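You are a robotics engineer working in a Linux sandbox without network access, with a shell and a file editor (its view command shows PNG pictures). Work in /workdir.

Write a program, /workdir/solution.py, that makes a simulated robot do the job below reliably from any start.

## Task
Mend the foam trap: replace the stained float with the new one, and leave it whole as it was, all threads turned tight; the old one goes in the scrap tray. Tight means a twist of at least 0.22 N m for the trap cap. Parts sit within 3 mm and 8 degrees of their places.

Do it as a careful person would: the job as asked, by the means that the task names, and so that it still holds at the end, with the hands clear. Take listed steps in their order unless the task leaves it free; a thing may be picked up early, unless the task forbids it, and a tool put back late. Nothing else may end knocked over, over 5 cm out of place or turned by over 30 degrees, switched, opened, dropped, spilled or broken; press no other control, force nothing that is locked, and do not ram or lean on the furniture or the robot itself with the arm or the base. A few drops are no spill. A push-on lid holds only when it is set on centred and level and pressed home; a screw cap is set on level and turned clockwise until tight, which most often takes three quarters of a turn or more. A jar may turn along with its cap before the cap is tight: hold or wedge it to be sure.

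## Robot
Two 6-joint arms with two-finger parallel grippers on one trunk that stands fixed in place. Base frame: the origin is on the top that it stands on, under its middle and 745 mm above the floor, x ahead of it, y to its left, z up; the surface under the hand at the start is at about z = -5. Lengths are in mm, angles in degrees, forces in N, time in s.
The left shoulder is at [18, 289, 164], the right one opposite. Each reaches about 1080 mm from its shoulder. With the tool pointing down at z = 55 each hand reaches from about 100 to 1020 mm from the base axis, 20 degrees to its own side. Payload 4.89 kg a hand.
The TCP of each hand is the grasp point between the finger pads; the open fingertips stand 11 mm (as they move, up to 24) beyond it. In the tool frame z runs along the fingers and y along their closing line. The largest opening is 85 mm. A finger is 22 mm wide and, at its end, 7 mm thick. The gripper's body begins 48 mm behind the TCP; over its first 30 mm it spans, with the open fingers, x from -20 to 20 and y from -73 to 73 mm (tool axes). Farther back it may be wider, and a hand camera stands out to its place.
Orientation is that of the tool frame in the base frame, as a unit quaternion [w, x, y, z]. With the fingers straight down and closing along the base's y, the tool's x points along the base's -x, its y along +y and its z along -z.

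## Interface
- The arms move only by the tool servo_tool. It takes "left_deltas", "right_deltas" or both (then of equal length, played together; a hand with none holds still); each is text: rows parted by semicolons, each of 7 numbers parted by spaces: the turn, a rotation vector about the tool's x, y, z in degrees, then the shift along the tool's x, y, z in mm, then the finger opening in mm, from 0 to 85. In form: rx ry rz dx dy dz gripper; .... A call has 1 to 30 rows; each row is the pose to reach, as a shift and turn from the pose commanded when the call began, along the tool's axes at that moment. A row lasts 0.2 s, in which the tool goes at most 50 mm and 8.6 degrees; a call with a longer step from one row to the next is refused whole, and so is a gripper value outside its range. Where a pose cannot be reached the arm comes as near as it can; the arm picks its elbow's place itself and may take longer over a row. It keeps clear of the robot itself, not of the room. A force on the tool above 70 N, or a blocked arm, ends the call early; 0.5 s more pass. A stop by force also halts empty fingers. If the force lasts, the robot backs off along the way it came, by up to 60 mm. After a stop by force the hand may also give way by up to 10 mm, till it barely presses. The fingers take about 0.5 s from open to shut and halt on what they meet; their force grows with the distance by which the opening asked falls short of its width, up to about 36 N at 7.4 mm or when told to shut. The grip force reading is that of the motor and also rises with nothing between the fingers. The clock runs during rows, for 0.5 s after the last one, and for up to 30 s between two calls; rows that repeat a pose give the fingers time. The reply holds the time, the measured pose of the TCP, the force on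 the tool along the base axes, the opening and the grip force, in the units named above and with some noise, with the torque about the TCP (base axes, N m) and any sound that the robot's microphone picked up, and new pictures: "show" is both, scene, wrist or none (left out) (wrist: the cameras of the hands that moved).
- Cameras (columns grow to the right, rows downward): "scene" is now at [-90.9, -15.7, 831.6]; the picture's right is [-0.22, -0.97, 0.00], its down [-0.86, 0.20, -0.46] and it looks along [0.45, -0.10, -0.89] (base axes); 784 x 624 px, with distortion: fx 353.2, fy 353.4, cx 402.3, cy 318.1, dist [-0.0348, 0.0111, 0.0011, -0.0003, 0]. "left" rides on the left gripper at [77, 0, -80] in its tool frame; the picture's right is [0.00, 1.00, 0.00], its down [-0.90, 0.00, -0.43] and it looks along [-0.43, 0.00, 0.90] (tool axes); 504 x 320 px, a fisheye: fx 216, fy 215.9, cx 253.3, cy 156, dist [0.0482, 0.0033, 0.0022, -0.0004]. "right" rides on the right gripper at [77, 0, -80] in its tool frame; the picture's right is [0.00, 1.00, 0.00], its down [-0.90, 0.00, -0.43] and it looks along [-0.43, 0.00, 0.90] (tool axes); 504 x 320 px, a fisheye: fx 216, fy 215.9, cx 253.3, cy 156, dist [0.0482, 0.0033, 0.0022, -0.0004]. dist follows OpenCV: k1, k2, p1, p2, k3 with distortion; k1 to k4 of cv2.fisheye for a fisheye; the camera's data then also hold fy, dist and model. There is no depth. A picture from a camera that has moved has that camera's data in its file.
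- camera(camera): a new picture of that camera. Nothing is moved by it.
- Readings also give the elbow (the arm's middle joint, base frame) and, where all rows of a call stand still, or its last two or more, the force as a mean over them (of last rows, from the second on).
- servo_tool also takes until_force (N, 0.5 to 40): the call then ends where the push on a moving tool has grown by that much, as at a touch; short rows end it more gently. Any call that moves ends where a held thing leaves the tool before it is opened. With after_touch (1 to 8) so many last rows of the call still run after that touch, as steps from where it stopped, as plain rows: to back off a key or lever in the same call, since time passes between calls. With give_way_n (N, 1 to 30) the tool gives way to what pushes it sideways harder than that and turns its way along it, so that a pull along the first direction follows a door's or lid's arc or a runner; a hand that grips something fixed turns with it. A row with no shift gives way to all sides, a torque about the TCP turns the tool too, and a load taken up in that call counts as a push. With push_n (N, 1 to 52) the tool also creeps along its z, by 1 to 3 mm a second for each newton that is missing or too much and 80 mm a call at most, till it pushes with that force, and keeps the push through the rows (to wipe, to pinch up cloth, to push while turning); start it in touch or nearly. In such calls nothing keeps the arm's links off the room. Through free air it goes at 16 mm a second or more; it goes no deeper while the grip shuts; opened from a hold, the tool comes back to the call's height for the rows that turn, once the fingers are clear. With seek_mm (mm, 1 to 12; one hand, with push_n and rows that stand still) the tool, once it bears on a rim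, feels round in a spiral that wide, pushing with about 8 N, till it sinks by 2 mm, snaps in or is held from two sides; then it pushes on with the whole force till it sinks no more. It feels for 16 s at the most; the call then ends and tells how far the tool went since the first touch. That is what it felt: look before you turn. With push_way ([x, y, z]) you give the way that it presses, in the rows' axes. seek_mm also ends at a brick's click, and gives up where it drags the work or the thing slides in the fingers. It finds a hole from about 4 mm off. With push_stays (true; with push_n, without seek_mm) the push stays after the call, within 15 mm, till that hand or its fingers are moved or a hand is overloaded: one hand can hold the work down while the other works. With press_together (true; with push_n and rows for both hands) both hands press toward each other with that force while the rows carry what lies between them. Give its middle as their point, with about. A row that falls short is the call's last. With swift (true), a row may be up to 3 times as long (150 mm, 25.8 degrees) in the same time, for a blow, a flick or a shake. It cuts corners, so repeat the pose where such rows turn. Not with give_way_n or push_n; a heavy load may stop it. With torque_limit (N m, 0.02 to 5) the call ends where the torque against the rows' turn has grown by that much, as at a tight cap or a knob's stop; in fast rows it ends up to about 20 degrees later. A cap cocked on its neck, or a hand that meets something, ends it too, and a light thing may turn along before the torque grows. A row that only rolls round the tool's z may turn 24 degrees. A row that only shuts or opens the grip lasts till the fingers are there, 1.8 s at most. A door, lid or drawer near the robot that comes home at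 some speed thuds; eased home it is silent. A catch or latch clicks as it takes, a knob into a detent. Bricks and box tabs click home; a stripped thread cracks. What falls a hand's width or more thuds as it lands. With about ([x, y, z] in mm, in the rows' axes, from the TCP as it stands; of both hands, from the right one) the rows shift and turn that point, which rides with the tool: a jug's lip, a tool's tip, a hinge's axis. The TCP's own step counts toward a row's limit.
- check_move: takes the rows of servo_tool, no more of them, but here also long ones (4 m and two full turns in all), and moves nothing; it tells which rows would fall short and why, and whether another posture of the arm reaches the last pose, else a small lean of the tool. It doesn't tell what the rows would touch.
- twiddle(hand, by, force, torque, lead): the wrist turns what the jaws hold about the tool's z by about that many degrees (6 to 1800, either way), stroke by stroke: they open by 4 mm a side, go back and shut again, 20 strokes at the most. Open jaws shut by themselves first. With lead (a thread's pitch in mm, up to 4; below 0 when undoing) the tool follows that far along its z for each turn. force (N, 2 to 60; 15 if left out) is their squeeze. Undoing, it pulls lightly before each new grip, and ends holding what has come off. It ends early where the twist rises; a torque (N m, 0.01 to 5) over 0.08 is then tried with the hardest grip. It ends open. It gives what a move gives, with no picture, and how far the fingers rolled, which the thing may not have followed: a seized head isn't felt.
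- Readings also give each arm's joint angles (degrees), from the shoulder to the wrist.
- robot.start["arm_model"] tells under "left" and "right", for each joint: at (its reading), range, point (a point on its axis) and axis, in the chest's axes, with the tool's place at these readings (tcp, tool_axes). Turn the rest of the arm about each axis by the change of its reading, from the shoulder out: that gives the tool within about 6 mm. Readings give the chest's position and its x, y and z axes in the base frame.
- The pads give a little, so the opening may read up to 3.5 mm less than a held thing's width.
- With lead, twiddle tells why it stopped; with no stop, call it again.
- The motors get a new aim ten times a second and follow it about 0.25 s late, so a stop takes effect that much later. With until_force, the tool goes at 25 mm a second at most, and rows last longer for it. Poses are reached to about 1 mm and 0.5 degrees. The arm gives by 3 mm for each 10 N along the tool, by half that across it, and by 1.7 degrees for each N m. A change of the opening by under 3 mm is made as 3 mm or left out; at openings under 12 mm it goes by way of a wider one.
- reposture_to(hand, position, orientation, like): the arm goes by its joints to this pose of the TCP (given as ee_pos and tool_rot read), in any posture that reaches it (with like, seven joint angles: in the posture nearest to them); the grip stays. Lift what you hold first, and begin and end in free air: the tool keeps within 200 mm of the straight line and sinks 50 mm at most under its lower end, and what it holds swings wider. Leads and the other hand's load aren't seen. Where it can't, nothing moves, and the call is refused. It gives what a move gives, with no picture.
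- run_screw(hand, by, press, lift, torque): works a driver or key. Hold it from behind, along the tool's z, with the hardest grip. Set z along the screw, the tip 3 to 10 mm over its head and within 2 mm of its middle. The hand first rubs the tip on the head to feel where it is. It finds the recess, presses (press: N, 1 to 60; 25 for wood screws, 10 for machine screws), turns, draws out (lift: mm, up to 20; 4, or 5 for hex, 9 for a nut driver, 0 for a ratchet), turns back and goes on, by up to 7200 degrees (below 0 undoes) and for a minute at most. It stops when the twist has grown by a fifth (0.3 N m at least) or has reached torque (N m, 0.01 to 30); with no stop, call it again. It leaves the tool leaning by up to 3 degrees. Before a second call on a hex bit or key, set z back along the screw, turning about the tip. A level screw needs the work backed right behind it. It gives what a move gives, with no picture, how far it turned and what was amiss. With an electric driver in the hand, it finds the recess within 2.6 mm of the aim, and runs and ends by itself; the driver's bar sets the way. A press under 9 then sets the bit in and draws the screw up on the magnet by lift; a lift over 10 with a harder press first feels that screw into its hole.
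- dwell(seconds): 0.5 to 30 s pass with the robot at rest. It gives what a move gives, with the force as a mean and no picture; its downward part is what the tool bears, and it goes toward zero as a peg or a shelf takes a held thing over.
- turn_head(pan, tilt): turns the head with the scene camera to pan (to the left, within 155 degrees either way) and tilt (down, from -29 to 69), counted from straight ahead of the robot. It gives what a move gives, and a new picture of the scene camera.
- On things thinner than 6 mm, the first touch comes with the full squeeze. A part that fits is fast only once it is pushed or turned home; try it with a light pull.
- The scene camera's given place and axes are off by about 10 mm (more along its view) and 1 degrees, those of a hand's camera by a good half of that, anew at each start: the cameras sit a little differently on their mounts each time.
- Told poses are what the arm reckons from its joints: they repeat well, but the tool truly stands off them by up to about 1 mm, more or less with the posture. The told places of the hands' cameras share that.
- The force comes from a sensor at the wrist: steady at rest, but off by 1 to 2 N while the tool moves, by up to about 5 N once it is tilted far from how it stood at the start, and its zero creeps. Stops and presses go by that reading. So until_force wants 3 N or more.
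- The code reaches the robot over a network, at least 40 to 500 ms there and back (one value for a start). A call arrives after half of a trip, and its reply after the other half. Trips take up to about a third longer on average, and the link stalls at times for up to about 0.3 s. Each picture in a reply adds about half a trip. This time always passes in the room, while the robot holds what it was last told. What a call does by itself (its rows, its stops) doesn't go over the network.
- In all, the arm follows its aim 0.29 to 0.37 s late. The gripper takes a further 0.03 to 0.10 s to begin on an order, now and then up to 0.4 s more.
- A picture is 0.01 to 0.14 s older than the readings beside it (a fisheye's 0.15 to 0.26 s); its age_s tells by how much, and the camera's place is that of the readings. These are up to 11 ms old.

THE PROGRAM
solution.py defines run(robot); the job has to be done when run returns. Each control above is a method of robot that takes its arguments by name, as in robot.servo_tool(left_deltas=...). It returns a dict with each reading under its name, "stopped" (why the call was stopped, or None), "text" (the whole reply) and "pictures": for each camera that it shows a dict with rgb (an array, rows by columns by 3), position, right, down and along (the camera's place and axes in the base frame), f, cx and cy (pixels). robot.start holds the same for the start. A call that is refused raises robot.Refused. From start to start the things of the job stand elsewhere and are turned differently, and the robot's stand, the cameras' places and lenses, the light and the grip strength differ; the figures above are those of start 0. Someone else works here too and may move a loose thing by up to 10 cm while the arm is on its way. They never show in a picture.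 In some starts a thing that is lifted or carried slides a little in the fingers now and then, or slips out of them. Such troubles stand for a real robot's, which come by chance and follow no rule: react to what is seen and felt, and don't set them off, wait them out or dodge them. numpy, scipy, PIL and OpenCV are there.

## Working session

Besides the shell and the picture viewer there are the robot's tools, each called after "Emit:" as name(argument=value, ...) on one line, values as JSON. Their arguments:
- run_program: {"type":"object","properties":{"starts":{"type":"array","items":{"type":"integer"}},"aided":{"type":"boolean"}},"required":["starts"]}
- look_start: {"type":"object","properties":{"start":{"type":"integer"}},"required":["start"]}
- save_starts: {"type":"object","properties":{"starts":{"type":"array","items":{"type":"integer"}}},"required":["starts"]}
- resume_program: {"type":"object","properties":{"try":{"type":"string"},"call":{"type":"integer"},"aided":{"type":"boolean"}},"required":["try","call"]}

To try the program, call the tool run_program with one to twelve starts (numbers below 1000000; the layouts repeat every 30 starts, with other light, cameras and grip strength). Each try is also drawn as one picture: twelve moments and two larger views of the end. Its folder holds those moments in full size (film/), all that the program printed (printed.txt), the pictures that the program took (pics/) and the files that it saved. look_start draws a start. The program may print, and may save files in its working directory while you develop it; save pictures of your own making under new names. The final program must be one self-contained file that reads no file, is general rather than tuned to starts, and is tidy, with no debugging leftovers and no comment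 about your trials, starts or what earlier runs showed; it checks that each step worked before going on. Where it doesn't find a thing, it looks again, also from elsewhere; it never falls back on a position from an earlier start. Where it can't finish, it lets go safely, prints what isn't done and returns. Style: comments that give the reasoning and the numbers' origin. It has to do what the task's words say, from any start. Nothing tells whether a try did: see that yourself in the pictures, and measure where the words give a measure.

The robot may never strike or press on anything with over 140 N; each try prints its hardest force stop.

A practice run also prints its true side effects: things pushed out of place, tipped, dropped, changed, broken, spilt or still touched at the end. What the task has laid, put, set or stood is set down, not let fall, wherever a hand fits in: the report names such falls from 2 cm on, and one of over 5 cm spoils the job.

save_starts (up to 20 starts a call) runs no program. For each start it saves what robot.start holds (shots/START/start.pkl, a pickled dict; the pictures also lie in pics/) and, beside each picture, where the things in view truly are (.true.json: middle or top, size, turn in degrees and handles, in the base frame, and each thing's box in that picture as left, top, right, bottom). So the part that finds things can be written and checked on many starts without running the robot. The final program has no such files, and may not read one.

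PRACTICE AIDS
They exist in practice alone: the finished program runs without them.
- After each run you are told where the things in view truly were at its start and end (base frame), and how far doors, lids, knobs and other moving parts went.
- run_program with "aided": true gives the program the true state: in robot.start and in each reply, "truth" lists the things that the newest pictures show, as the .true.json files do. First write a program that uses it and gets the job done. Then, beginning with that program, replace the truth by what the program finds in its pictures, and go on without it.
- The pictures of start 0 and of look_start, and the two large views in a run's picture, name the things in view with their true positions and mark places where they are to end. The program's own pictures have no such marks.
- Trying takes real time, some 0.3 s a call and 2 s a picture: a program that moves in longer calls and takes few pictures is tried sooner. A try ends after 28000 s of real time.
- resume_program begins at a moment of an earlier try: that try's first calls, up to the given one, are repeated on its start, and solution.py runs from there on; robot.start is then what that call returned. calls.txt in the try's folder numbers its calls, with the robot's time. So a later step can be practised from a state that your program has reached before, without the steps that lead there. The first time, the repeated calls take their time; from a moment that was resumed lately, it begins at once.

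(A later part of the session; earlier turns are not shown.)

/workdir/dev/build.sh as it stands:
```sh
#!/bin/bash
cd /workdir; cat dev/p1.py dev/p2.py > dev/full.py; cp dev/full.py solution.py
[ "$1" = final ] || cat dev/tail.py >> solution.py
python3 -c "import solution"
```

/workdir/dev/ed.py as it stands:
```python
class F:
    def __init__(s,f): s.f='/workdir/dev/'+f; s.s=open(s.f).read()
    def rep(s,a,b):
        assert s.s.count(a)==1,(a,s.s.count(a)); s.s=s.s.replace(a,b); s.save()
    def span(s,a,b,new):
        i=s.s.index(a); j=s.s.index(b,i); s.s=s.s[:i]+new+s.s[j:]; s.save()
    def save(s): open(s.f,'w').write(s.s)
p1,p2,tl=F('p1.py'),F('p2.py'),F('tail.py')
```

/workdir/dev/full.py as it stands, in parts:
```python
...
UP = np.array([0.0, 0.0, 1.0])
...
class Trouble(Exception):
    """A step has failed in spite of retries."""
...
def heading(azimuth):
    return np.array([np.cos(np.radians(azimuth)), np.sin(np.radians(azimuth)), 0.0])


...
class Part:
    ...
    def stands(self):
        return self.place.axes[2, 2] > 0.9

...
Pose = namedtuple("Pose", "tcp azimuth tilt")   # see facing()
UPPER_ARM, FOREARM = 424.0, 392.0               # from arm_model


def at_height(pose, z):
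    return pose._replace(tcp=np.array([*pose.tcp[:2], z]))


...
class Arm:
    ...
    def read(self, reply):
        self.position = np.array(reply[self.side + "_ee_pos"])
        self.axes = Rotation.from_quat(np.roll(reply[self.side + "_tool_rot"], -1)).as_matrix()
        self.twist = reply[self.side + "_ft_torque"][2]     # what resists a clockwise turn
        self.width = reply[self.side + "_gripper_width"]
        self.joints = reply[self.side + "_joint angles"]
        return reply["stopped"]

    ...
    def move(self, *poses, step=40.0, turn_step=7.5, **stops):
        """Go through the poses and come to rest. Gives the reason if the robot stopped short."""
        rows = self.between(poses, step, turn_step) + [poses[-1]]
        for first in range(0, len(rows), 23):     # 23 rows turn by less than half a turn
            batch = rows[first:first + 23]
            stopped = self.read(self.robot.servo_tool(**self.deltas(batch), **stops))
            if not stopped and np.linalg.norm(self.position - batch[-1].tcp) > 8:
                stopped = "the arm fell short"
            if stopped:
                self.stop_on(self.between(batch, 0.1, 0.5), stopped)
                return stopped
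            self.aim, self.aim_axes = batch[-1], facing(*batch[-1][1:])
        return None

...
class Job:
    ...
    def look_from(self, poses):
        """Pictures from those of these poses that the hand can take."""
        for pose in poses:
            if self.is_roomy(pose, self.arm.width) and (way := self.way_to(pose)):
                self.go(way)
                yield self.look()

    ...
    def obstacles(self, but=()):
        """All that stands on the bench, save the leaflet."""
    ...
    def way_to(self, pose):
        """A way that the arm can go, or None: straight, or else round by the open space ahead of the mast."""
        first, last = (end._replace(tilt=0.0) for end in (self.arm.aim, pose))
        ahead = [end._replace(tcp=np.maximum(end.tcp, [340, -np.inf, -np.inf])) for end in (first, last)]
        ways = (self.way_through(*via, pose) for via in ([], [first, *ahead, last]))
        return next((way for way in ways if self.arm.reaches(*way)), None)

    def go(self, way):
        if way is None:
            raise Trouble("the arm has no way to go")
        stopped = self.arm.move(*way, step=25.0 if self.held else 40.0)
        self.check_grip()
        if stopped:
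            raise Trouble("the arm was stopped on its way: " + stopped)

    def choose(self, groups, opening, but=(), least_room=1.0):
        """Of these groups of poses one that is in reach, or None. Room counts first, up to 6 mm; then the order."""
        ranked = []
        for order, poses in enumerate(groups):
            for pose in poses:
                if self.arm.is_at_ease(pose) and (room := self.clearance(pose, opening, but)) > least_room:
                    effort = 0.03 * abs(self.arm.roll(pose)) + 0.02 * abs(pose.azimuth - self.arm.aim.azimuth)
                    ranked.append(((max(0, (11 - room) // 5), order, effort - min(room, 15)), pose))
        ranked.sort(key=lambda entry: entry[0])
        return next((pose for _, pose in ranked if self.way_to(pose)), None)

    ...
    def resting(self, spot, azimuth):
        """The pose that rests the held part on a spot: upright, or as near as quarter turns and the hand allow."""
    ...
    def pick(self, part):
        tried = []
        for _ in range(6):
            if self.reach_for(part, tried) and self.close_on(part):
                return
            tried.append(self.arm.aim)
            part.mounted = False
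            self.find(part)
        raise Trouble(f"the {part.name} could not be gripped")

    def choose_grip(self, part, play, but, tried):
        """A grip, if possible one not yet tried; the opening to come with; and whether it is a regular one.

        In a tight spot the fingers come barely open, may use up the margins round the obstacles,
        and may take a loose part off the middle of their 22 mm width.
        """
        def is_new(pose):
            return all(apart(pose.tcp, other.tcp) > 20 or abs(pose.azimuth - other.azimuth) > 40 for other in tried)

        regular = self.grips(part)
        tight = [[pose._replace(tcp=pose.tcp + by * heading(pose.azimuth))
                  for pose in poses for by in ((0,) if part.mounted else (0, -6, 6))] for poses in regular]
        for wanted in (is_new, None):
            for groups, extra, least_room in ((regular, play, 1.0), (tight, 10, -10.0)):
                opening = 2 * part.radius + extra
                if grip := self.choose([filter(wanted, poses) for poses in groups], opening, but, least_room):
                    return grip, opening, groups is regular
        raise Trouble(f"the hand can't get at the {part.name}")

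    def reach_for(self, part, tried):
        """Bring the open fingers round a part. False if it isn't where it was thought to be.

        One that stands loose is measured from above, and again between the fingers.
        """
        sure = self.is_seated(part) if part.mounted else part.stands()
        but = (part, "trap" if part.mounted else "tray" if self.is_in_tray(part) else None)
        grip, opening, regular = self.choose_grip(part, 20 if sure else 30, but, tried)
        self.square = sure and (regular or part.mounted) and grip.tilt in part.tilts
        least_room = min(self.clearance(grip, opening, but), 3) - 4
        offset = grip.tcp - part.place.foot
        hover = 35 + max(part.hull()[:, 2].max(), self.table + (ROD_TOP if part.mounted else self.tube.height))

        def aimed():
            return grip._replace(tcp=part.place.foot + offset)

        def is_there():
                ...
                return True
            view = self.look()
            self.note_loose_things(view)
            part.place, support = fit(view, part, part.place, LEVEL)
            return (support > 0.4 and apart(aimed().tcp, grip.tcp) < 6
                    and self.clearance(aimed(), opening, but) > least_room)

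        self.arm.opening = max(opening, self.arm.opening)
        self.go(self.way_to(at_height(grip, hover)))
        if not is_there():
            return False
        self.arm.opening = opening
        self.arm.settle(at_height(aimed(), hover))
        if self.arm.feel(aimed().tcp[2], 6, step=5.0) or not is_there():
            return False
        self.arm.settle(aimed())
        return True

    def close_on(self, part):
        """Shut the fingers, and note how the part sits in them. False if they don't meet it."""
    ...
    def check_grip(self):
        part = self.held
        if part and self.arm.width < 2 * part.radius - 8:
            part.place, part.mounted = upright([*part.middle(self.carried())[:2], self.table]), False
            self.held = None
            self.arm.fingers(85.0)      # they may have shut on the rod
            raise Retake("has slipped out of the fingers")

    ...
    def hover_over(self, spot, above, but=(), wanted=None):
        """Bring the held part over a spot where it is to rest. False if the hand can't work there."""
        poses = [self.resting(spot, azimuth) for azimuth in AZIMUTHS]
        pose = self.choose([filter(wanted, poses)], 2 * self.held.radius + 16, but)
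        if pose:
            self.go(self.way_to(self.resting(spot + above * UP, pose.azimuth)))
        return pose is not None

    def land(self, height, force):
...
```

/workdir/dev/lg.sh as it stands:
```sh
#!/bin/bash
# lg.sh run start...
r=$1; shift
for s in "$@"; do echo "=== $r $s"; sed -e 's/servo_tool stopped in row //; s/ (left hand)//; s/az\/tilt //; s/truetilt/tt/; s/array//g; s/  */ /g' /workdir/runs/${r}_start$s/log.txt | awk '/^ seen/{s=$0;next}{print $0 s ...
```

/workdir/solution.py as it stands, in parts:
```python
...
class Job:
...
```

Emit:
run_program(starts=[4,7,15,16,18,19,20,24,25,27], aided=true)

```text
start 4: the program ran to its end; ended at 250 s after 146 calls; force stops 0; side effects: none; picture: runs/047_start4/film.png
truly, at the start (base frame, mm): new float middle [320.0, 106.0, 7.0], turned 71.0 degrees; sight tube middle [220.0, 92.0, 76.0], turned -88.0 degrees; trap cap middle [220.0, 92.0, 130.0], turned -88.0 degrees; stained float middle [220.0, 92.0, 56.0], turned -88.0 degrees; scrap tray top [281.0, -117.0, -5.0], turned -63.0 degrees; leaflet middle [488.0, -26.0, 123.0], turned -91.0 degrees; scrap tray middle [281.0, -117.0, 2.0], turned -63.0 degrees
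truly, at the end (base frame, mm): new float middle [320.0, 106.0, 7.0], turned 71.0 degrees; sight tube middle [498.0, 227.0, 17.0], turned -100.0 degrees; trap cap middle [204.0, 191.0, 5.0], turned -137.0 degrees; stained float middle [220.0, 92.0, 56.0], turned -88.0 degrees; scrap tray top [281.0, -117.0, -5.0], turned -63.0 degrees; leaflet middle [488.0, -26.0, 123.0], turned -91.0 degrees
The cap has slipped out of the fingers.
The tube has slipped out of the fingers.
Stopped: the hand can't get at the tube. Not done: taking the tube off; scrapping the stained float; putting the new float on the rod; putting the tube back; screwing the cap on tight; making sure that the stained float is in the tray.

start 7: the program ran to its end; ended at 847 s after 488 calls; force stops 0; side effects: none; picture: runs/047_start7/film.png
truly, at the start (base frame, mm): new float middle [368.0, 185.0, 14.0], turned 122.0 degrees; sight tube middle [211.0, 94.0, 83.0], turned -86.0 degrees; trap cap middle [211.0, 94.0, 137.0], turned -86.0 degrees; stained float middle [211.0, 94.0, 63.0], turned -86.0 degrees; scrap tray top [273.0, -123.0, 2.0], turned -78.0 degrees; leaflet middle [513.0, 187.0, 130.0], turned -84.0 degrees
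truly, at the end (base frame, mm): 
The new float has slipped out of the fingers.
The new float has slipped out of the fingers.
The new float has slipped out of the fingers.
The trap is whole and tight with the new float in it; the stained one is in the tray.

start 15: the program ran to its end; ended at 723 s after 381 calls; force stops 0; side effects: none; picture: runs/047_start15/film.png
truly, at the start (base frame, mm): new float middle [241.0, -83.0, 8.0], turned 135.0 degrees; sight tube middle [178.0, 74.0, 77.0], turned -95.0 degrees; trap cap middle [178.0, 74.0, 131.0], turned -95.0 degrees; stained float middle [178.0, 74.0, 57.0], turned -95.0 degrees; scrap tray top [118.0, -176.0, -4.0], turned -119.0 degrees; beer line spares box middle [545.0, -430.0, 37.0], turned -88.0 degrees; leaflet middle [428.0, 83.0, 124.0], turned -87.0 degrees
truly, at the end (base frame, mm): new float middle [177.0, 73.0, 57.0], turned -31.0 degrees; sight tube middle [178.0, 73.0, 77.0], turned -80.0 degrees; trap cap middle [178.0, 74.0, 131.0], turned 143.0 degrees; stained float middle [120.0, -175.0, 12.0], turned -155.0 degrees; scrap tray top [118.0, -176.0, -4.0], turned -119.0 degrees; scrap tray middle [118.0, -176.0, 3.0], turned -119.0 degrees; leaflet middle [428.0, 83.0, 124.0], turned -87.0 degrees
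The new float has slipped out of the fingers.
The trap is whole and tight with the new float in it; the stained one is in the tray.

start 16: the program ran to its end; ended at 286 s after 166 calls; force stops 0; side effects: none; picture: runs/047_start16/film.png
truly, at the start (base frame, mm): new float middle [114.0, 84.0, 11.0], turned 30.0 degrees; sight tube middle [205.0, -19.0, 79.0], turned -96.0 degrees; trap cap middle [205.0, -19.0, 134.0], turned -96.0 degrees; stained float middle [205.0, -19.0, 60.0], turned -96.0 degrees; scrap tray top [190.0, -202.0, -2.0], turned -114.0 degrees; leaflet middle [451.0, -153.0, 127.0], turned -84.0 degrees; beer line spares box middle [568.0, -527.0, 39.0], turned -89.0 degrees
truly, at the end (base frame, mm): new float middle [114.0, 84.0, 11.0], turned 30.0 degrees; sight tube middle [205.0, -19.0, 79.0], turned -96.0 degrees; trap cap middle [421.0, -704.0, 21.0], turned 100.0 degrees; stained float middle [205.0, -19.0, 60.0], turned -96.0 degrees; scrap tray top [190.0, -202.0, -2.0], turned -114.0 degrees
The cap has slipped out of the fingers.
Stopped: the cap is nowhere in sight. Not done: taking the cap off; taking the tube off; scrapping the stained float; putting the new float on the rod; putting the tube back; screwing the cap on tight; making sure that the stained float is in the tray.

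start 18: the program ran to its end; ended at 1126 s after 688 calls; force stops 0; side effects: none; picture: runs/047_start18/film.png
truly, at the start (base frame, mm): new float middle [302.0, 88.0, 9.0], turned 147.0 degrees; sight tube middle [186.0, 127.0, 78.0], turned -86.0 degrees; trap cap middle [186.0, 127.0, 132.0], turned -86.0 degrees; stained float middle [186.0, 127.0, 58.0], turned -86.0 degrees; scrap tray top [238.0, -112.0, -3.0], turned -101.0 degrees; leaflet middle [457.0, 124.0, 125.0], turned -88.0 degrees
truly, at the end (base frame, mm): new float middle [185.0, 126.0, 58.0], turned 127.0 degrees; sight tube middle [185.0, 126.0, 78.0], turned 57.0 degrees; trap cap middle [74.0, -183.0, 20.0], turned -76.0 degrees; stained float middle [239.0, -108.0, 13.0], turned 119.0 degrees; scrap tray top [238.0, -112.0, -3.0], turned -101.0 degrees
The cap has slipped out of the fingers.
The stained float has slipped out of the fingers.
The new float has slipped out of the fingers.
The tube has slipped out of the fingers.
Stopped: the arm was stopped on its way: the arm fell short. Not done: screwing the cap on tight; making sure that the stained float is in the tray.

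start 19: the program ran to its end; ended at 928 s after 515 calls; force stops 0; side effects: none; picture: runs/047_start19/film.png
truly, at the start (base frame, mm): new float middle [332.0, 256.0, 10.0], turned -39.0 degrees; sight tube middle [262.0, 150.0, 78.0], turned -85.0 degrees; trap cap middle [262.0, 150.0, 133.0], turned -85.0 degrees; stained float middle [262.0, 150.0, 59.0], turned -85.0 degrees; scrap tray top [191.0, -47.0, -3.0], turned -111.0 degrees; leaflet middle [504.0, 271.0, 126.0], turned -88.0 degrees; scrap tray middle [191.0, -47.0, 4.0], turned -111.0 degrees
truly, at the end (base frame, mm): new float middle [261.0, 149.0, 59.0], turned 127.0 degrees; sight tube middle [262.0, 150.0, 78.0], turned 49.0 degrees; trap cap middle [262.0, 150.0, 133.0], turned -125.0 degrees; stained float middle [189.0, -44.0, 14.0], turned -85.0 degrees; scrap tray top [191.0, -47.0, -3.0], turned -111.0 degrees; scrap tray middle [191.0, -47.0, 4.0], turned -111.0 degrees
The tube has slipped out of the fingers.
The new float has slipped out of the fingers.
The cap has slipped out of the fingers.
The trap is whole and tight with the new float in it; the stained one is in the tray.

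start 20: the program ran to its end; ended at 857 s after 456 calls; force stops 0; side effects: none; picture: runs/047_start20/film.png
truly, at the start (base frame, mm): new float middle [250.0, 74.0, 10.0], turned -132.0 degrees; sight tube middle [179.0, 29.0, 79.0], turned -88.0 degrees; trap cap middle [179.0, 29.0, 133.0], turned -88.0 degrees; stained float middle [179.0, 29.0, 59.0], turned -88.0 degrees; scrap tray top [140.0, -165.0, -2.0], turned -108.0 degrees; beer line spares box middle [606.0, -425.0, 39.0], turned -81.0 degrees; leaflet middle [453.0, -41.0, 126.0], turned -83.0 degrees
truly, at the end (base frame, mm): 
The new float has slipped out of the fingers.
The tube has slid too far in the fingers.
The tube has slipped out of the fingers.
The trap is whole and tight with the new float in it; the stained one is in the tray.

start 24: the program ran to its end; ended at 483 s after 276 calls; force stops 0; side effects: trap float on the floor; picture: runs/047_start24/film.png
truly, at the start (base frame, mm): new float middle [263.0, 234.0, 10.0], turned 103.0 degrees; sight tube middle [232.0, 57.0, 78.0], turned -86.0 degrees; trap cap middle [232.0, 57.0, 133.0], turned -86.0 degrees; stained float middle [232.0, 57.0, 59.0], turned -86.0 degrees; scrap tray top [178.0, -158.0, -3.0], turned -107.0 degrees; leaflet middle [489.0, 11.0, 126.0], turned -107.0 degrees
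truly, at the end (base frame, mm): new float middle [-882.0, 3.0, -730.0], turned 166.0 degrees; sight tube middle [480.0, 386.0, 38.0], turned -78.0 degrees; trap cap middle [399.0, 165.0, 8.0], turned -148.0 degrees; stained float middle [178.0, -160.0, 14.0], turned -132.0 degrees; scrap tray top [178.0, -158.0, -3.0], turned -107.0 degrees; leaflet middle [489.0, 11.0, 126.0], turned -107.0 degrees; scrap tray middle [178.0, -158.0, 4.0], turned -107.0 degrees
The cap has slipped out of the fingers.
The tube has slipped out of the fingers.
The new float has slipped out of the fingers.
Stopped: the new float is nowhere in sight. Not done: putting the new float on the rod; putting the tube back; screwing the cap on tight; making sure that the stained float is in the tray.

start 25: the program ran to its end; ended at 464 s after 245 calls; force stops 0; side effects: none; picture: runs/047_start25/film.png
truly, at the start (base frame, mm): new float middle [208.0, 215.0, 7.0], turned -85.0 degrees; sight tube middle [276.0, 7.0, 75.0], turned -92.0 degrees; trap cap middle [276.0, 7.0, 130.0], turned -92.0 degrees; stained float middle [276.0, 7.0, 56.0], turned -92.0 degrees; scrap tray top [213.0, -162.0, -6.0], turned -120.0 degrees; leaflet middle [473.0, 96.0, 123.0], turned -98.0 degrees; beer line spares box middle [672.0, -476.0, 35.0], turned -85.0 degrees
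truly, at the end (base frame, mm): new float middle [208.0, 215.0, 7.0], turned -85.0 degrees; sight tube middle [272.0, -81.0, 16.0], turned -90.0 degrees; trap cap middle [165.0, 100.0, 5.0], turned 149.0 degrees; stained float middle [276.0, 7.0, 56.0], turned -92.0 degrees; scrap tray top [211.0, -163.0, -6.0], turned -119.0 degrees; leaflet middle [474.0, 96.0, 123.0], turned -97.0 degrees; scrap tray middle [211.0, -163.0, 1.0], turned -119.0 degrees
The tube has slipped out of the fingers.
Stopped: the tube could not be gripped. Not done: taking the tube off; scrapping the stained float; putting the new float on the rod; putting the tube back; screwing the cap on tight; making sure that the stained float is in the tray.

start 27: the program ran to its end; ended at 793 s after 442 calls; force stops 0; side effects: none; picture: runs/047_start27/film.png
truly, at the start (base frame, mm): new float middle [279.0, -91.0, 12.0], turned -69.0 degrees; sight tube middle [170.0, -29.0, 81.0], turned -85.0 degrees; trap cap middle [170.0, -29.0, 135.0], turned -85.0 degrees; stained float middle [170.0, -29.0, 61.0], turned -85.0 degrees; scrap tray top [202.0, -267.0, 0.0], turned -118.0 degrees; leaflet middle [430.0, 57.0, 128.0], turned -89.0 degrees; beer line spares box middle [618.0, -463.0, 41.0], turned -78.0 degrees
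truly, at the end (base frame, mm): new float middle [170.0, -29.0, 61.0], turned 51.0 degrees; sight tube middle [170.0, -30.0, 81.0], turned -90.0 degrees; trap cap middle [170.0, -29.0, 135.0], turned 149.0 degrees; stained float middle [205.0, -268.0, 16.0], turned -56.0 degrees; scrap tray top [203.0, -267.0, 0.0], turned -118.0 degrees; scrap tray middle [203.0, -267.0, 7.0], turned -118.0 degrees; leaflet middle [430.0, 57.0, 128.0], turned -89.0 degrees
The tube has slipped out of the fingers.
The new float has slipped out of the fingers.
The trap is whole and tight with the new float in it; the stained one is in the tray.
```

```bash
cd /workdir && dev/lg.sh 047 4 | sed 's/np.float64//g' | cut -c1-150 | tail -6; dev/lg.sh 047 25 | sed 's/np.float64//g' | cut -c1-150 | grep -v "found" | tail -22;  dev/lg.sh 047 18 | sed 's/np.float64//g' | cut -c1-150 | grep -E "cap|fell|short|Stopped" | grep -v "^\[.*examine" | tail -32
```

```text
The tube has slipped out of the fingers.
[128 226s pic15] examine tube False [388.9 245.9 45. ] ERR [-109.1 18.9 19. ] tt 90
[133 230s pic16] examine tube False [388.9 245.9 45. ] ERR [-109.1 18.9 19. ] tt 90
[145 248s pic20] examine tube True [497. 221.9 26. ] [-1. 0.2 0. ] ERR [-1. -5.1 -0. ] tt 90
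[145 248s pic20] found tube [497. 221.9 26. ] [-1. 0.2 0. ] ERR [-1. -5.1 -0. ] tt 90
Stopped: the hand can't get at the tube. Not done: taking the tube off; scrapping the stained float; putting the new float on the rod; putting the tub
 plan {'cap': 1, 'tube': 0}
[34 59s pic9] survey trap [276.3 7.2 -9.6] mount [ -0.2 -1.9 -13.9 0.1 -0.4 0. ] tray [ 212.2 -158.9 -9.6] new [208.6 214.6 -9.6] leaflet [384. 102. -
[81 188s pic10] hold cap slid 0.0 az [294.4 0. ] mid_t [-0.1 -0. 13.1] h 167.7 w 52.4 ERR [ 0.3 -0. -0.3] tt 0
[88 200s pic11] hold cap slid 0.0 az [135. 0.1] mid_t [-0.1 -0. 13.1] h 60.4 w 52.4 ERR [ 0.6 -0. -0.5] tt 0
[90 209s pic11] land True over -0.9
[107 238s pic13] hold tube slid 0.0 az [135. 0.] mid_t [ 0.4 0. 30.8] h 166.7 w 52.4 ERR [ 0.5 -0.1 0.1] tt 0
[114 250s pic13] HARNESS DROP tube Pose(tcp=([317.5, -85.5, 140.3]), azimuth=(135.0), tilt=np.int64(-30))
The tube has slipped out of the fingers.
[128 273s pic17] examine tube True [273.1 -82. 26. ] [-1. 0. 0.] ERR [ 1.1 1. -0.6] tt 90
[133 284s pic17] reach failed tube Pose(tcp=([262.1, -81.9, 33. ]), azimuth=(179.52164129706773), tilt=(-30.0))
[145 302s pic21] examine tube True [273.1 -83.2 26. ] [-1. -0. 0.] ERR [ 1.1 -0.2 -0.6] tt 90
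[153 316s pic21] reach failed tube Pose(tcp=([262.2, -83.6, 33.2]), azimuth=(0.7555102339568691), tilt=(30.0))
[165 334s pic25] examine tube True [273.1 -83.8 26. ] [-1. -0. 0.] ERR [ 1.1 -0.8 -0.6] tt 90
[170 344s pic25] reach failed tube Pose(tcp=([262.1, -84. , 33.2]), azimuth=(181.2479587355434), tilt=(-30.0))
[182 362s pic29] examine tube True [272.8 -82.9 26. ] [-1. -0. 0.] ERR [ 0.8 0.1 -0.6] tt 90
[194 378s pic29] reach failed tube Pose(tcp=([261.8, -83.2, 31.6]), azimuth=(1.5893748760052802), tilt=(30.0))
[206 396s pic33] examine tube True [272.8 -81.3 26. ] [1. 0. 0.] ERR [ 0.8 -0.3 0.4] tt 90
[211 406s pic33] reach failed tube Pose(tcp=([261.8, -81.6, 32.1]), azimuth=(181.7471953432558), tilt=(-30.0))
[223 424s pic37] examine tube True [272.8 -81.8 26. ] [1. 0. 0.] ERR [ 0.8 -0.8 0.4] tt 90
[232 444s pic37] reach failed tube Pose(tcp=([262.2, -82.2, 32.5]), azimuth=(181.2359695775222), tilt=(-30.0))
[244 461s pic41] examine tube True [272.7 -81.1 26. ] [-1. -0. 0.] ERR [ 0.7 -0.1 0.4] tt 90
Stopped: the tube could not be gripped. Not done: taking the tube off; scrapping the stained float; putting the new float on the rod; putting the tube
 plan {'cap': 0, 'tube': 1, 'stained float': 0, 'new float': 0}
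[78 165s pic10] hold cap slid 0.0 az [297.6 0. ] mid_t [ 0.4 -0. 13. ] h 167.1 w 52.6 ERR [ 0.5 -0.5 0.7] tt 0
[85 178s pic10] HARNESS DROP cap Pose(tcp=([249.2, 38.9, 86.6]), azimuth=(175.65), tilt=np.int64(45))
The cap has slipped out of the fingers.
[104 205s pic16] found cap [ 45. -93.8 14.5] [ 0. 0. -1.]
[120 231s pic17] hold cap slid 0.0 az [255. -30.] mid_t [ 1.2 -0. 12.5] h 28.1 w 51.8 UNSQUARE ERR [0.7 0.6 0.6] tt 180
[128 242s pic18] hold cap slid 0.0 az [195. 60.2] mid_t [ 1.2 -0. 12.5] h 60.8 w 51.8 UNSQUARE ERR [ 0.4 0.3 -0.2] tt 90
[143 268s pic22] found cap [ 123.5 -210.9 27. ] [1. 0.2 0. ] ERR [ 5.5 1.1 -0. ] tt 90
[155 286s pic23] hold cap slid 0.0 az [ 12.8 -30. ] mid_t [ 2.1 -0. 12.5] h 27.4 w 53.6 UNSQUARE ERR [5.4 1.2 0.4] tt 90
[162 296s pic24] hold cap slid 0.0 az [ 0. 59.7] mid_t [ 2.1 -0. 12.5] h 60.8 w 53.6 UNSQUARE ERR [-0.6 -0.2 6.4] tt 178
[177 322s pic28] found cap [ 227. -261.4 14.5] [ 0. 0. -1.]
[186 338s pic29] hold cap slid 0.0 az [120. -30.] mid_t [ 1.2 0. 12.9] h 27.7 w 53.3 UNSQUARE ERR [ 0.3 -1.5 0.2] tt 179
[194 349s pic30] hold cap slid 0.0 az [ 0. 60.1] mid_t [ 1.2 0. 12.9] h 60.8 w 53.3 UNSQUARE ERR [ 0. 0.5 -1.3] tt 89
[203 366s pic32] found cap [ 193.3 -279.7 14.5] ERR [ 13.3 -0.7 -12.5] tt 90
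[589 992s pic99] reach failed cap Pose(tcp=([ 193.3, -279.7, 118. ]), azimuth=(105.0), tilt=0)
[598 1002s pic102] found cap [ 193. -279.4 14.5] ERR [ 13. -0.4 -12.5] tt 90
[602 1005s pic103] reach failed cap Pose(tcp=([ 193. , -279.4, 118. ]), azimuth=(60.0), tilt=0)
[615 1023s pic107] found cap [ 193.2 -279.7 14.5] ERR [ 13.2 -0.7 -12.5] tt 90
[623 1034s pic109] reach failed cap Pose(tcp=([ 192.6, -278.7, 20.5]), azimuth=(15.0), tilt=0)
[635 1050s pic113] found cap [ 119.4 -281.5 14.5] [ 0. 0. -1.] ERR [ 1.4 -1.5 0.5] tt 180
[648 1072s pic114] hold cap slid 0.0 az [ 90. -30.] mid_t [ 2. 0. 12.7] h 27.8 w 54.0 UNSQUARE ERR [-0.4 -1.3 0.3] tt 179
[654 1080s pic115] hold cap slid 0.0 az [195. 60.] mid_t [ 2. 0. 12.7] h 60.6 w 54.0 UNSQUARE ERR [-0.2 0.1 -0.4] tt 89
Stopped: the arm was stopped on its way: the arm fell short. Not done: screwing the cap on tight; making sure that the stained float is in the tray.
```

```bash
cd /workdir && dev/lg.sh 047 18 | sed 's/np.float64//g' | cut -c1-200 | tail -4; tail -12 runs/047_start18/calls.txt | cut -c1-260; dev/lg.sh 047 7 | sed 's/np.float64//g' | cut -c1-150 | grep -A2 -B1 -E "left the|DROP"; dev/lg.sh 047 20 | sed 's/np.float64//g' | cut -c1-150 | grep -A3 -B3 -E "too far"
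```

```text
[654 1080s pic115] hold cap slid 0.0 az [195. 60.] mid_t [ 2. 0. 12.7] h 60.6 w 54.0 UNSQUARE ERR [-0.2 0.1 -0.4] tt 89
[656 1089s pic115] land True over -1.5
[678 1119s pic119] examine cap False [ 74.8 -185.2 25.6] [-1. -0.3 -0. ] ERR [ 0.8 -2.2 -1.5] tt 90
Stopped: the arm was stopped on its way: the arm fell short. Not done: screwing the cap on tight; making sure that the stained float is in the tray.
677 1119.2 s servo_tool
678 1119.3 s camera
679 1119.8 s check_move
680 1120.0 s check_move
681 1120.2 s check_move
682 1120.5 s check_move
683 1120.7 s check_move
684 1120.9 s check_move
685 1121.1 s check_move
686 1121.4 s check_move
687 1123.8 s servo_tool
688 1125.9 s servo_tool
 [166 306s] servo_tool [257.3, 115.2, 163.2] [0.4, 1.2, -0.1] w 85.3 {'heard': 'thud'}
[167 308s pic21] HARNESS DROP new float Pose(tcp=([257.5, 115.2, 164.1]), azimuth=(81.0), tilt=np.int64(-20))
The new float has slipped out of the fingers.
[183 329s pic25] inspect new float False [256.1 107.7 16.5] ERR [-173.9 573.7 -1. ] tt 90
--
[240 415s pic36] hold new float slid 0.0 az [209.5 -30. ] mid_t [ 1.4 -0. 12.4] h 28.5 w 34.0 UNSQUARE ERR [-0.2 0. -0. ] tt 90
 [243 419s] 11: the held thing left the tool [455.1, -147.1, 54.5] [0.0, 0.1, 0.4] w 0.0 
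The new float has slipped out of the fingers.
[256 436s pic40] examine new float True [374.6 -34.5 17. ] [ 1. -0.1 0. ] ERR [-0.4 0.5 -0.5] tt 90
--
[299 503s pic47] hold new float slid 0.0 az [209.5 -30. ] mid_t [ 1.6 -0. 12.5] h 27.8 w 32.7 UNSQUARE ERR [0.4 0.1 0.3] tt 90
 [302 508s] 13: the held thing left the tool [455.4, -204.1, 55.2] [-0.1, 0.2, 2.2] w 0.0 
The new float has slipped out of the fingers.
[316 527s pic51] examine new float True [ 450.5 -196.3 17. ] [-0.6 0.8 0. ] ERR [ 0.5 -0.3 -0.5] tt 90
[197 390s pic30] found new float M [178.9 29.2 65.4] 
[211 411s pic33] hold tube slid 26.9 az [180. 0.] mid_t [ 0.2 0. 58.2] h 0.5 w 52.5 
[212 413s pic33] land True over 0.5
The tube has slid too far in the fingers.
[216 417s pic34] found tube [405.2 280.6 45. ] 
[230 435s pic37] hold tube slid 0.0 az [180. 0.] mid_t [ 0.1 0. 31.5] h 27.6 w 52.5 
 [236 444s] servo_tool [263.3, 123.9, 182.5] [-0.5, -2.1, 0.6] w 85.0 {'heard': 'thud'}
```

```bash
cd /workdir && cat > /tmp/e.py <<'EOF'
exec(open('/workdir/dev/ed.py').read())
p2.rep('''UPPER_ARM, FOREARM = 424.0, 392.0               # from arm_model
''','''UPPER_ARM, FOREARM = 424.0, 392.0               # from arm_model
SHORT = "the arm fell short"
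''')
p2.rep('stopped = "the arm fell short"','stopped = SHORT')
p2.span('''    def go(self, way):''','''    def choose(self''','''    def go(self, way):
        """Follow a way. False if there is none, or if the arm falls short of it after all."""
        stopped = self.arm.move(*way, step=25.0 if self.held else 40.0) if way else SHORT
        self.check_grip()
        if stopped not in (None, SHORT):
            raise Trouble("the arm was stopped on its way: " + stopped)
        return not stopped

''')
p2.rep('''and (way := self.way_to(pose)):
                self.go(way)
''','''and self.go(self.way_to(pose)):
''')
p2.rep('''        self.go(self.way_to(at_height(grip, hover)))
        if not is_there():
''','''        if not self.go(self.way_to(at_height(grip, hover))) or not is_there():
''')
p2.rep('''        if pose:
            self.go(self.way_to(self.resting(spot + above * UP, pose.azimuth)))
        return pose is not None
''','''        return pose is not None and self.go(self.way_to(self.resting(spot + above * UP, pose.azimuth)))
''')
p2.rep('''            if self.reach_for(part, tried) and self.close_on(part):
                return
            tried.append(self.arm.aim)
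''','''            if self.reach_for(part, tried) and self.close_on(part):
                return
''')
p2.rep('''        self.square = sure and''','''        tried.append(grip)
        self.square = sure and''')
p2.rep('''        In a tight spot the fingers come barely open, may use up the margins round the obstacles,
        and may take a loose part off the middle of their 22 mm width.
''','''        In a tight spot the fingers come barely open and may use up the margins round the obstacles. They may
        take a loose part off its middle, and 7 mm higher, which on a lying tube keeps them above the tray's wall.
''')
p2.span('''        tight = [[pose''','''        for wanted in (is_new''','''        spare = 6 if part.stands() else max(6, part.height / 2 - 20)
        shifts = [(0, 0)] if part.mounted else [(by, up) for by in (0, -spare, spare) for up in (0, 7)]
        tight = [[pose._replace(tcp=pose.tcp + by * heading(pose.azimuth) + up * UP)
                  for pose in poses for by, up in shifts] for poses in regular]
''')
EOF
python3 /tmp/e.py && dev/build.sh && awk 'length>120' dev/full.py;  cat dev/drop.py >> solution.py && cat >> solution.py <<'EOF'
SEED = 21
PROB = {"cap": 0.4, "tube": 0.6, "stained float": 0.2, "new float": 0.6}
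EOF
python3 -c "import solution"
```

```text
(no output)
```

Emit:
run_program(starts=[25,4,18], aided=true)

```text
start 25: the program ran to its end; ended at 302 s after 146 calls; force stops 0; side effects: none; picture: runs/048_start25/film.png
truly, at the start (base frame, mm): new float middle [208.0, 215.0, 7.0], turned -85.0 degrees; sight tube middle [276.0, 7.0, 75.0], turned -92.0 degrees; trap cap middle [276.0, 7.0, 130.0], turned -92.0 degrees; stained float middle [276.0, 7.0, 56.0], turned -92.0 degrees; scrap tray top [213.0, -162.0, -6.0], turned -120.0 degrees; leaflet middle [473.0, 96.0, 123.0], turned -98.0 degrees; beer line spares box middle [672.0, -476.0, 35.0], turned -85.0 degrees
truly, at the end (base frame, mm): sight tube middle [635.0, -327.0, 16.0], turned 150.0 degrees; trap cap middle [165.0, 100.0, 5.0], turned 149.0 degrees; stained float middle [276.0, 7.0, 56.0], turned -92.0 degrees; scrap tray top [212.0, -162.0, -6.0], turned -120.0 degrees; beer line spares box middle [672.0, -476.0, 35.0], turned -85.0 degrees; leaflet middle [473.0, 96.0, 123.0], turned -97.0 degrees
The tube has slipped out of the fingers.
Stopped: the hand can't get at the tube. Not done: taking the tube off; scrapping the stained float; putting the new float on the rod; putting the tube back; screwing the cap on tight; making sure that the stained float is in the tray.

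start 4: the program ran to its end; ended at 256 s after 153 calls; force stops 0; side effects: none; picture: runs/048_start4/film.png
truly, at the start (base frame, mm): new float middle [320.0, 106.0, 7.0], turned 71.0 degrees; sight tube middle [220.0, 92.0, 76.0], turned -88.0 degrees; trap cap middle [220.0, 92.0, 130.0], turned -88.0 degrees; stained float middle [220.0, 92.0, 56.0], turned -88.0 degrees; scrap tray top [281.0, -117.0, -5.0], turned -63.0 degrees; leaflet middle [488.0, -26.0, 123.0], turned -91.0 degrees; scrap tray middle [281.0, -117.0, 2.0], turned -63.0 degrees
truly, at the end (base frame, mm): new float middle [320.0, 106.0, 7.0], turned 71.0 degrees; sight tube middle [501.0, 225.0, 17.0], turned -100.0 degrees; trap cap middle [215.0, 202.0, 5.0], turned -140.0 degrees; stained float middle [220.0, 92.0, 56.0], turned -88.0 degrees; scrap tray top [281.0, -117.0, -5.0], turned -63.0 degrees; leaflet middle [488.0, -26.0, 123.0], turned -91.0 degrees
The cap has slipped out of the fingers.
The tube has slipped out of the fingers.
Stopped: the hand can't get at the tube. Not done: taking the tube off; scrapping the stained float; putting the new float on the rod; putting the tube back; screwing the cap on tight; making sure that the stained float is in the tray.

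start 18: the program ran to its end; ended at 439 s after 284 calls; force stops 0; side effects: none; picture: runs/048_start18/film.png
truly, at the start (base frame, mm): new float middle [302.0, 88.0, 9.0], turned 147.0 degrees; sight tube middle [186.0, 127.0, 78.0], turned -86.0 degrees; trap cap middle [186.0, 127.0, 132.0], turned -86.0 degrees; stained float middle [186.0, 127.0, 58.0], turned -86.0 degrees; scrap tray top [238.0, -112.0, -3.0], turned -101.0 degrees; leaflet middle [457.0, 124.0, 125.0], turned -88.0 degrees
truly, at the end (base frame, mm): 
The cap has slipped out of the fingers.
The stained float has slipped out of the fingers.
The new float has slipped out of the fingers.
Stopped: the hand can't get at the new float. Not done: putting the new float on the rod; putting the tube back; screwing the cap on tight; making sure that the stained float is in the tray.
```

```bash
cd /workdir && for s in 25 4 18; do dev/lg.sh 048 $s | sed 's/np.float64//g' | cut -c1-150 | tail -4 | head -3; tail -3 runs/048_start$s/calls.txt; done
```

```text
[136 282s pic19] examine tube False [317.7 -84.8 45. ] ERR [-317.3 242.2 18.8] tt 90
[145 299s pic22] examine tube True [ 635.9 -327.6 26. ] [0.5 0.9 0. ] ERR [ 0.9 -0.6 -0.2] tt 90
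[145 299s pic22] found tube [ 635.9 -327.6 26. ] [0.5 0.9 0. ] ERR [ 0.9 -0.6 -0.2] tt 90
144 299.3 s servo_tool
145 299.7 s camera
146 301.7 s servo_tool
[140 235s pic16] examine tube False [389.5 245.1 45. ] ERR [-111.5 20.1 19.2] tt 90
[152 253s pic20] examine tube True [500.5 220.8 26. ] [-1. 0.2 0. ] ERR [-0.5 -4.2 0.2] tt 90
[152 253s pic20] found tube [500.5 220.8 26. ] [-1. 0.2 0. ] ERR [-0.5 -4.2 0.2] tt 90
151 253.4 s servo_tool
152 253.5 s camera
153 255.4 s servo_tool
[230 414s pic35] inspect new float False [222.7 129.3 16.5] 
[243 424s pic37] examine new float True [ 167.7 -408.7 17. ] [-0.7 0.7 0. ]
[243 424s pic37] found new float [ 167.7 -408.7 17. ] [-0.7 0.7 0. ]
282 436.6 s check_move
283 436.9 s check_move
284 439.0 s servo_tool
```

View /workdir/runs/048_start4/film.png

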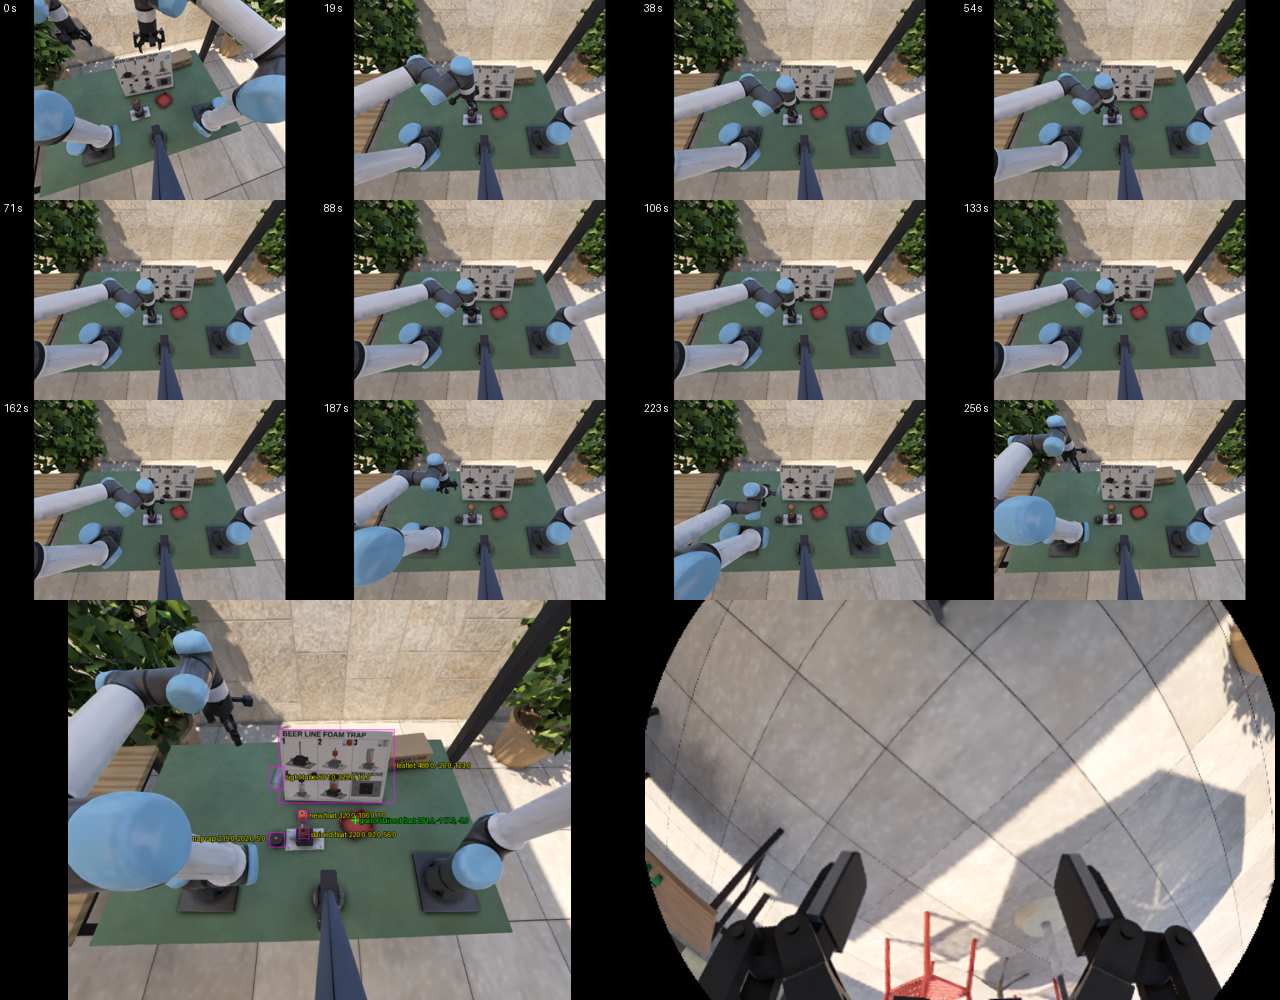

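```bash
cd /workdir && dev/build.sh && cat dev/drop.py >> solution.py && cat >> solution.py <<'EOF'
SEED = 5
PROB = {"cap": 0.0, "tube": 1.0, "stained float": 0.0, "new float": 0.3}
_grips = Job.grips
def _high(j, part):
    g = _grips(j, part)
    if part.stands(): return g
    by = max(6, part.height / 2 - 20) * (1 if j.trap[0] % 2 < 1 else -1)
    return [[p._replace(tcp=p.tcp + by * heading(p.azimuth) + 7 * UP) for p in ps] for ps in g]
Job.grips = _high
EOF
python3 -c "import solution"
```

```text
(no output)
```

Emit:
run_program(starts=[5,10,13,29], aided=true)

```text
start 5: the program ran to its end; ended at 670 s after 416 calls; force stops 0; side effects: none; picture: runs/049_start5/film.png
truly, at the start (base frame, mm): new float middle [194.0, 23.0, 16.0], turned -8.0 degrees; sight tube middle [296.0, 20.0, 84.0], turned -92.0 degrees; trap cap middle [296.0, 20.0, 139.0], turned -92.0 degrees; stained float middle [296.0, 20.0, 65.0], turned -92.0 degrees; scrap tray top [282.0, -250.0, 3.0], turned -82.0 degrees; beer line spares box middle [693.0, -461.0, 44.0], turned -85.0 degrees
truly, at the end (base frame, mm): new float middle [295.0, 20.0, 65.0], turned 8.0 degrees; sight tube middle [521.0, 406.0, 25.0], turned 45.0 degrees; trap cap middle [391.0, -111.0, 14.0], turned 149.0 degrees; stained float middle [281.0, -257.0, 20.0], turned -92.0 degrees; scrap tray top [282.0, -250.0, 3.0], turned -82.0 degrees
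The tube has slid too far in the fingers.
The tube has slipped out of the fingers.
The tube has slipped out of the fingers.
The tube has slipped out of the fingers.
Stopped: the tube doesn't come to its place. Not done: putting the tube back; screwing the cap on tight; making sure that the stained float is in the tray.

start 10: the program ran to its end; ended at 326 s after 235 calls; force stops 0; side effects: none; picture: runs/049_start10/film.png
truly, at the start (base frame, mm): new float middle [323.0, 220.0, 13.0], turned -12.0 degrees; sight tube middle [283.0, -30.0, 82.0], turned -93.0 degrees; trap cap middle [283.0, -30.0, 136.0], turned -93.0 degrees; stained float middle [283.0, -30.0, 62.0], turned -93.0 degrees; scrap tray top [348.0, -198.0, 1.0], turned -63.0 degrees; leaflet middle [573.0, -134.0, 129.0], turned -87.0 degrees; scrap tray middle [348.0, -198.0, 8.0], turned -63.0 degrees; beer line spares box middle [670.0, -519.0, 42.0], turned -86.0 degrees
truly, at the end (base frame, mm): new float middle [323.0, 220.0, 13.0], turned -12.0 degrees; sight tube middle [695.0, 623.0, 23.0], turned -123.0 degrees; trap cap middle [240.0, 130.0, 11.0], turned 176.0 degrees; stained float middle [283.0, -30.0, 62.0], turned -93.0 degrees; scrap tray top [348.0, -198.0, 1.0], turned -63.0 degrees
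The tube has slipped out of the fingers.
Stopped: the tube is nowhere in sight. Not done: taking the tube off; scrapping the stained float; putting the new float on the rod; putting the tube back; screwing the cap on tight; making sure that the stained float is in the tray.

start 13: the program ran to its end; ended at 400 s after 213 calls; force stops 0; side effects: trap chamber on the floor; picture: runs/049_start13/film.png
truly, at the start (base frame, mm): new float middle [387.0, -80.0, 14.0], turned 29.0 degrees; sight tube middle [284.0, 20.0, 83.0], turned -88.0 degrees; trap cap middle [284.0, 20.0, 137.0], turned -88.0 degrees; stained float middle [284.0, 20.0, 63.0], turned -88.0 degrees; scrap tray top [357.0, -195.0, 2.0], turned -101.0 degrees; leaflet middle [616.0, -44.0, 130.0], turned -101.0 degrees; beer line spares box middle [708.0, -438.0, 43.0], turned -81.0 degrees
truly, at the end (base frame, mm): new float middle [387.0, -80.0, 14.0], turned 29.0 degrees; sight tube middle [-1031.0, -24.0, -716.0], turned 163.0 degrees; trap cap middle [390.0, 145.0, 12.0], turned -179.0 degrees; stained float middle [284.0, 20.0, 63.0], turned -88.0 degrees; scrap tray top [358.0, -196.0, 2.0], turned -100.0 degrees; beer line spares box middle [708.0, -438.0, 43.0], turned -81.0 degrees; leaflet middle [616.0, -44.0, 130.0], turned -101.0 degrees; scrap tray middle [358.0, -196.0, 9.0], turned -100.0 degrees
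The tube has slipped out of the fingers.
Stopped: the hand can't get at the tube. Not done: taking the tube off; scrapping the stained float; putting the new float on the rod; putting the tube back; screwing the cap on tight; making sure that the stained float is in the tray.

start 29: the program ran to its end; ended at 809 s after 484 calls; force stops 0; side effects: none; picture: runs/049_start29/film.png
truly, at the start (base frame, mm): new float middle [323.0, 116.0, 13.0], turned 101.0 degrees; sight tube middle [281.0, -10.0, 82.0], turned -91.0 degrees; trap cap middle [281.0, -10.0, 136.0], turned -91.0 degrees; stained float middle [281.0, -10.0, 62.0], turned -91.0 degrees; scrap tray top [261.0, -168.0, 1.0], turned -110.0 degrees; leaflet middle [622.0, -29.0, 129.0], turned -90.0 degrees; beer line spares box middle [680.0, -490.0, 42.0], turned -84.0 degrees
truly, at the end (base frame, mm): new float middle [281.0, -10.0, 62.0], turned 26.0 degrees; sight tube middle [281.0, -9.0, 82.0], turned -103.0 degrees; trap cap middle [281.0, -10.0, 136.0], turned 145.0 degrees; stained float middle [261.0, -170.0, 17.0], turned -97.0 degrees; scrap tray top [261.0, -168.0, 1.0], turned -110.0 degrees; scrap tray middle [261.0, -168.0, 8.0], turned -110.0 degrees; leaflet middle [622.0, -29.0, 129.0], turned -90.0 degrees
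The tube has slipped out of the fingers.
The trap is whole and tight with the new float in it; the stained one is in the tray.
```

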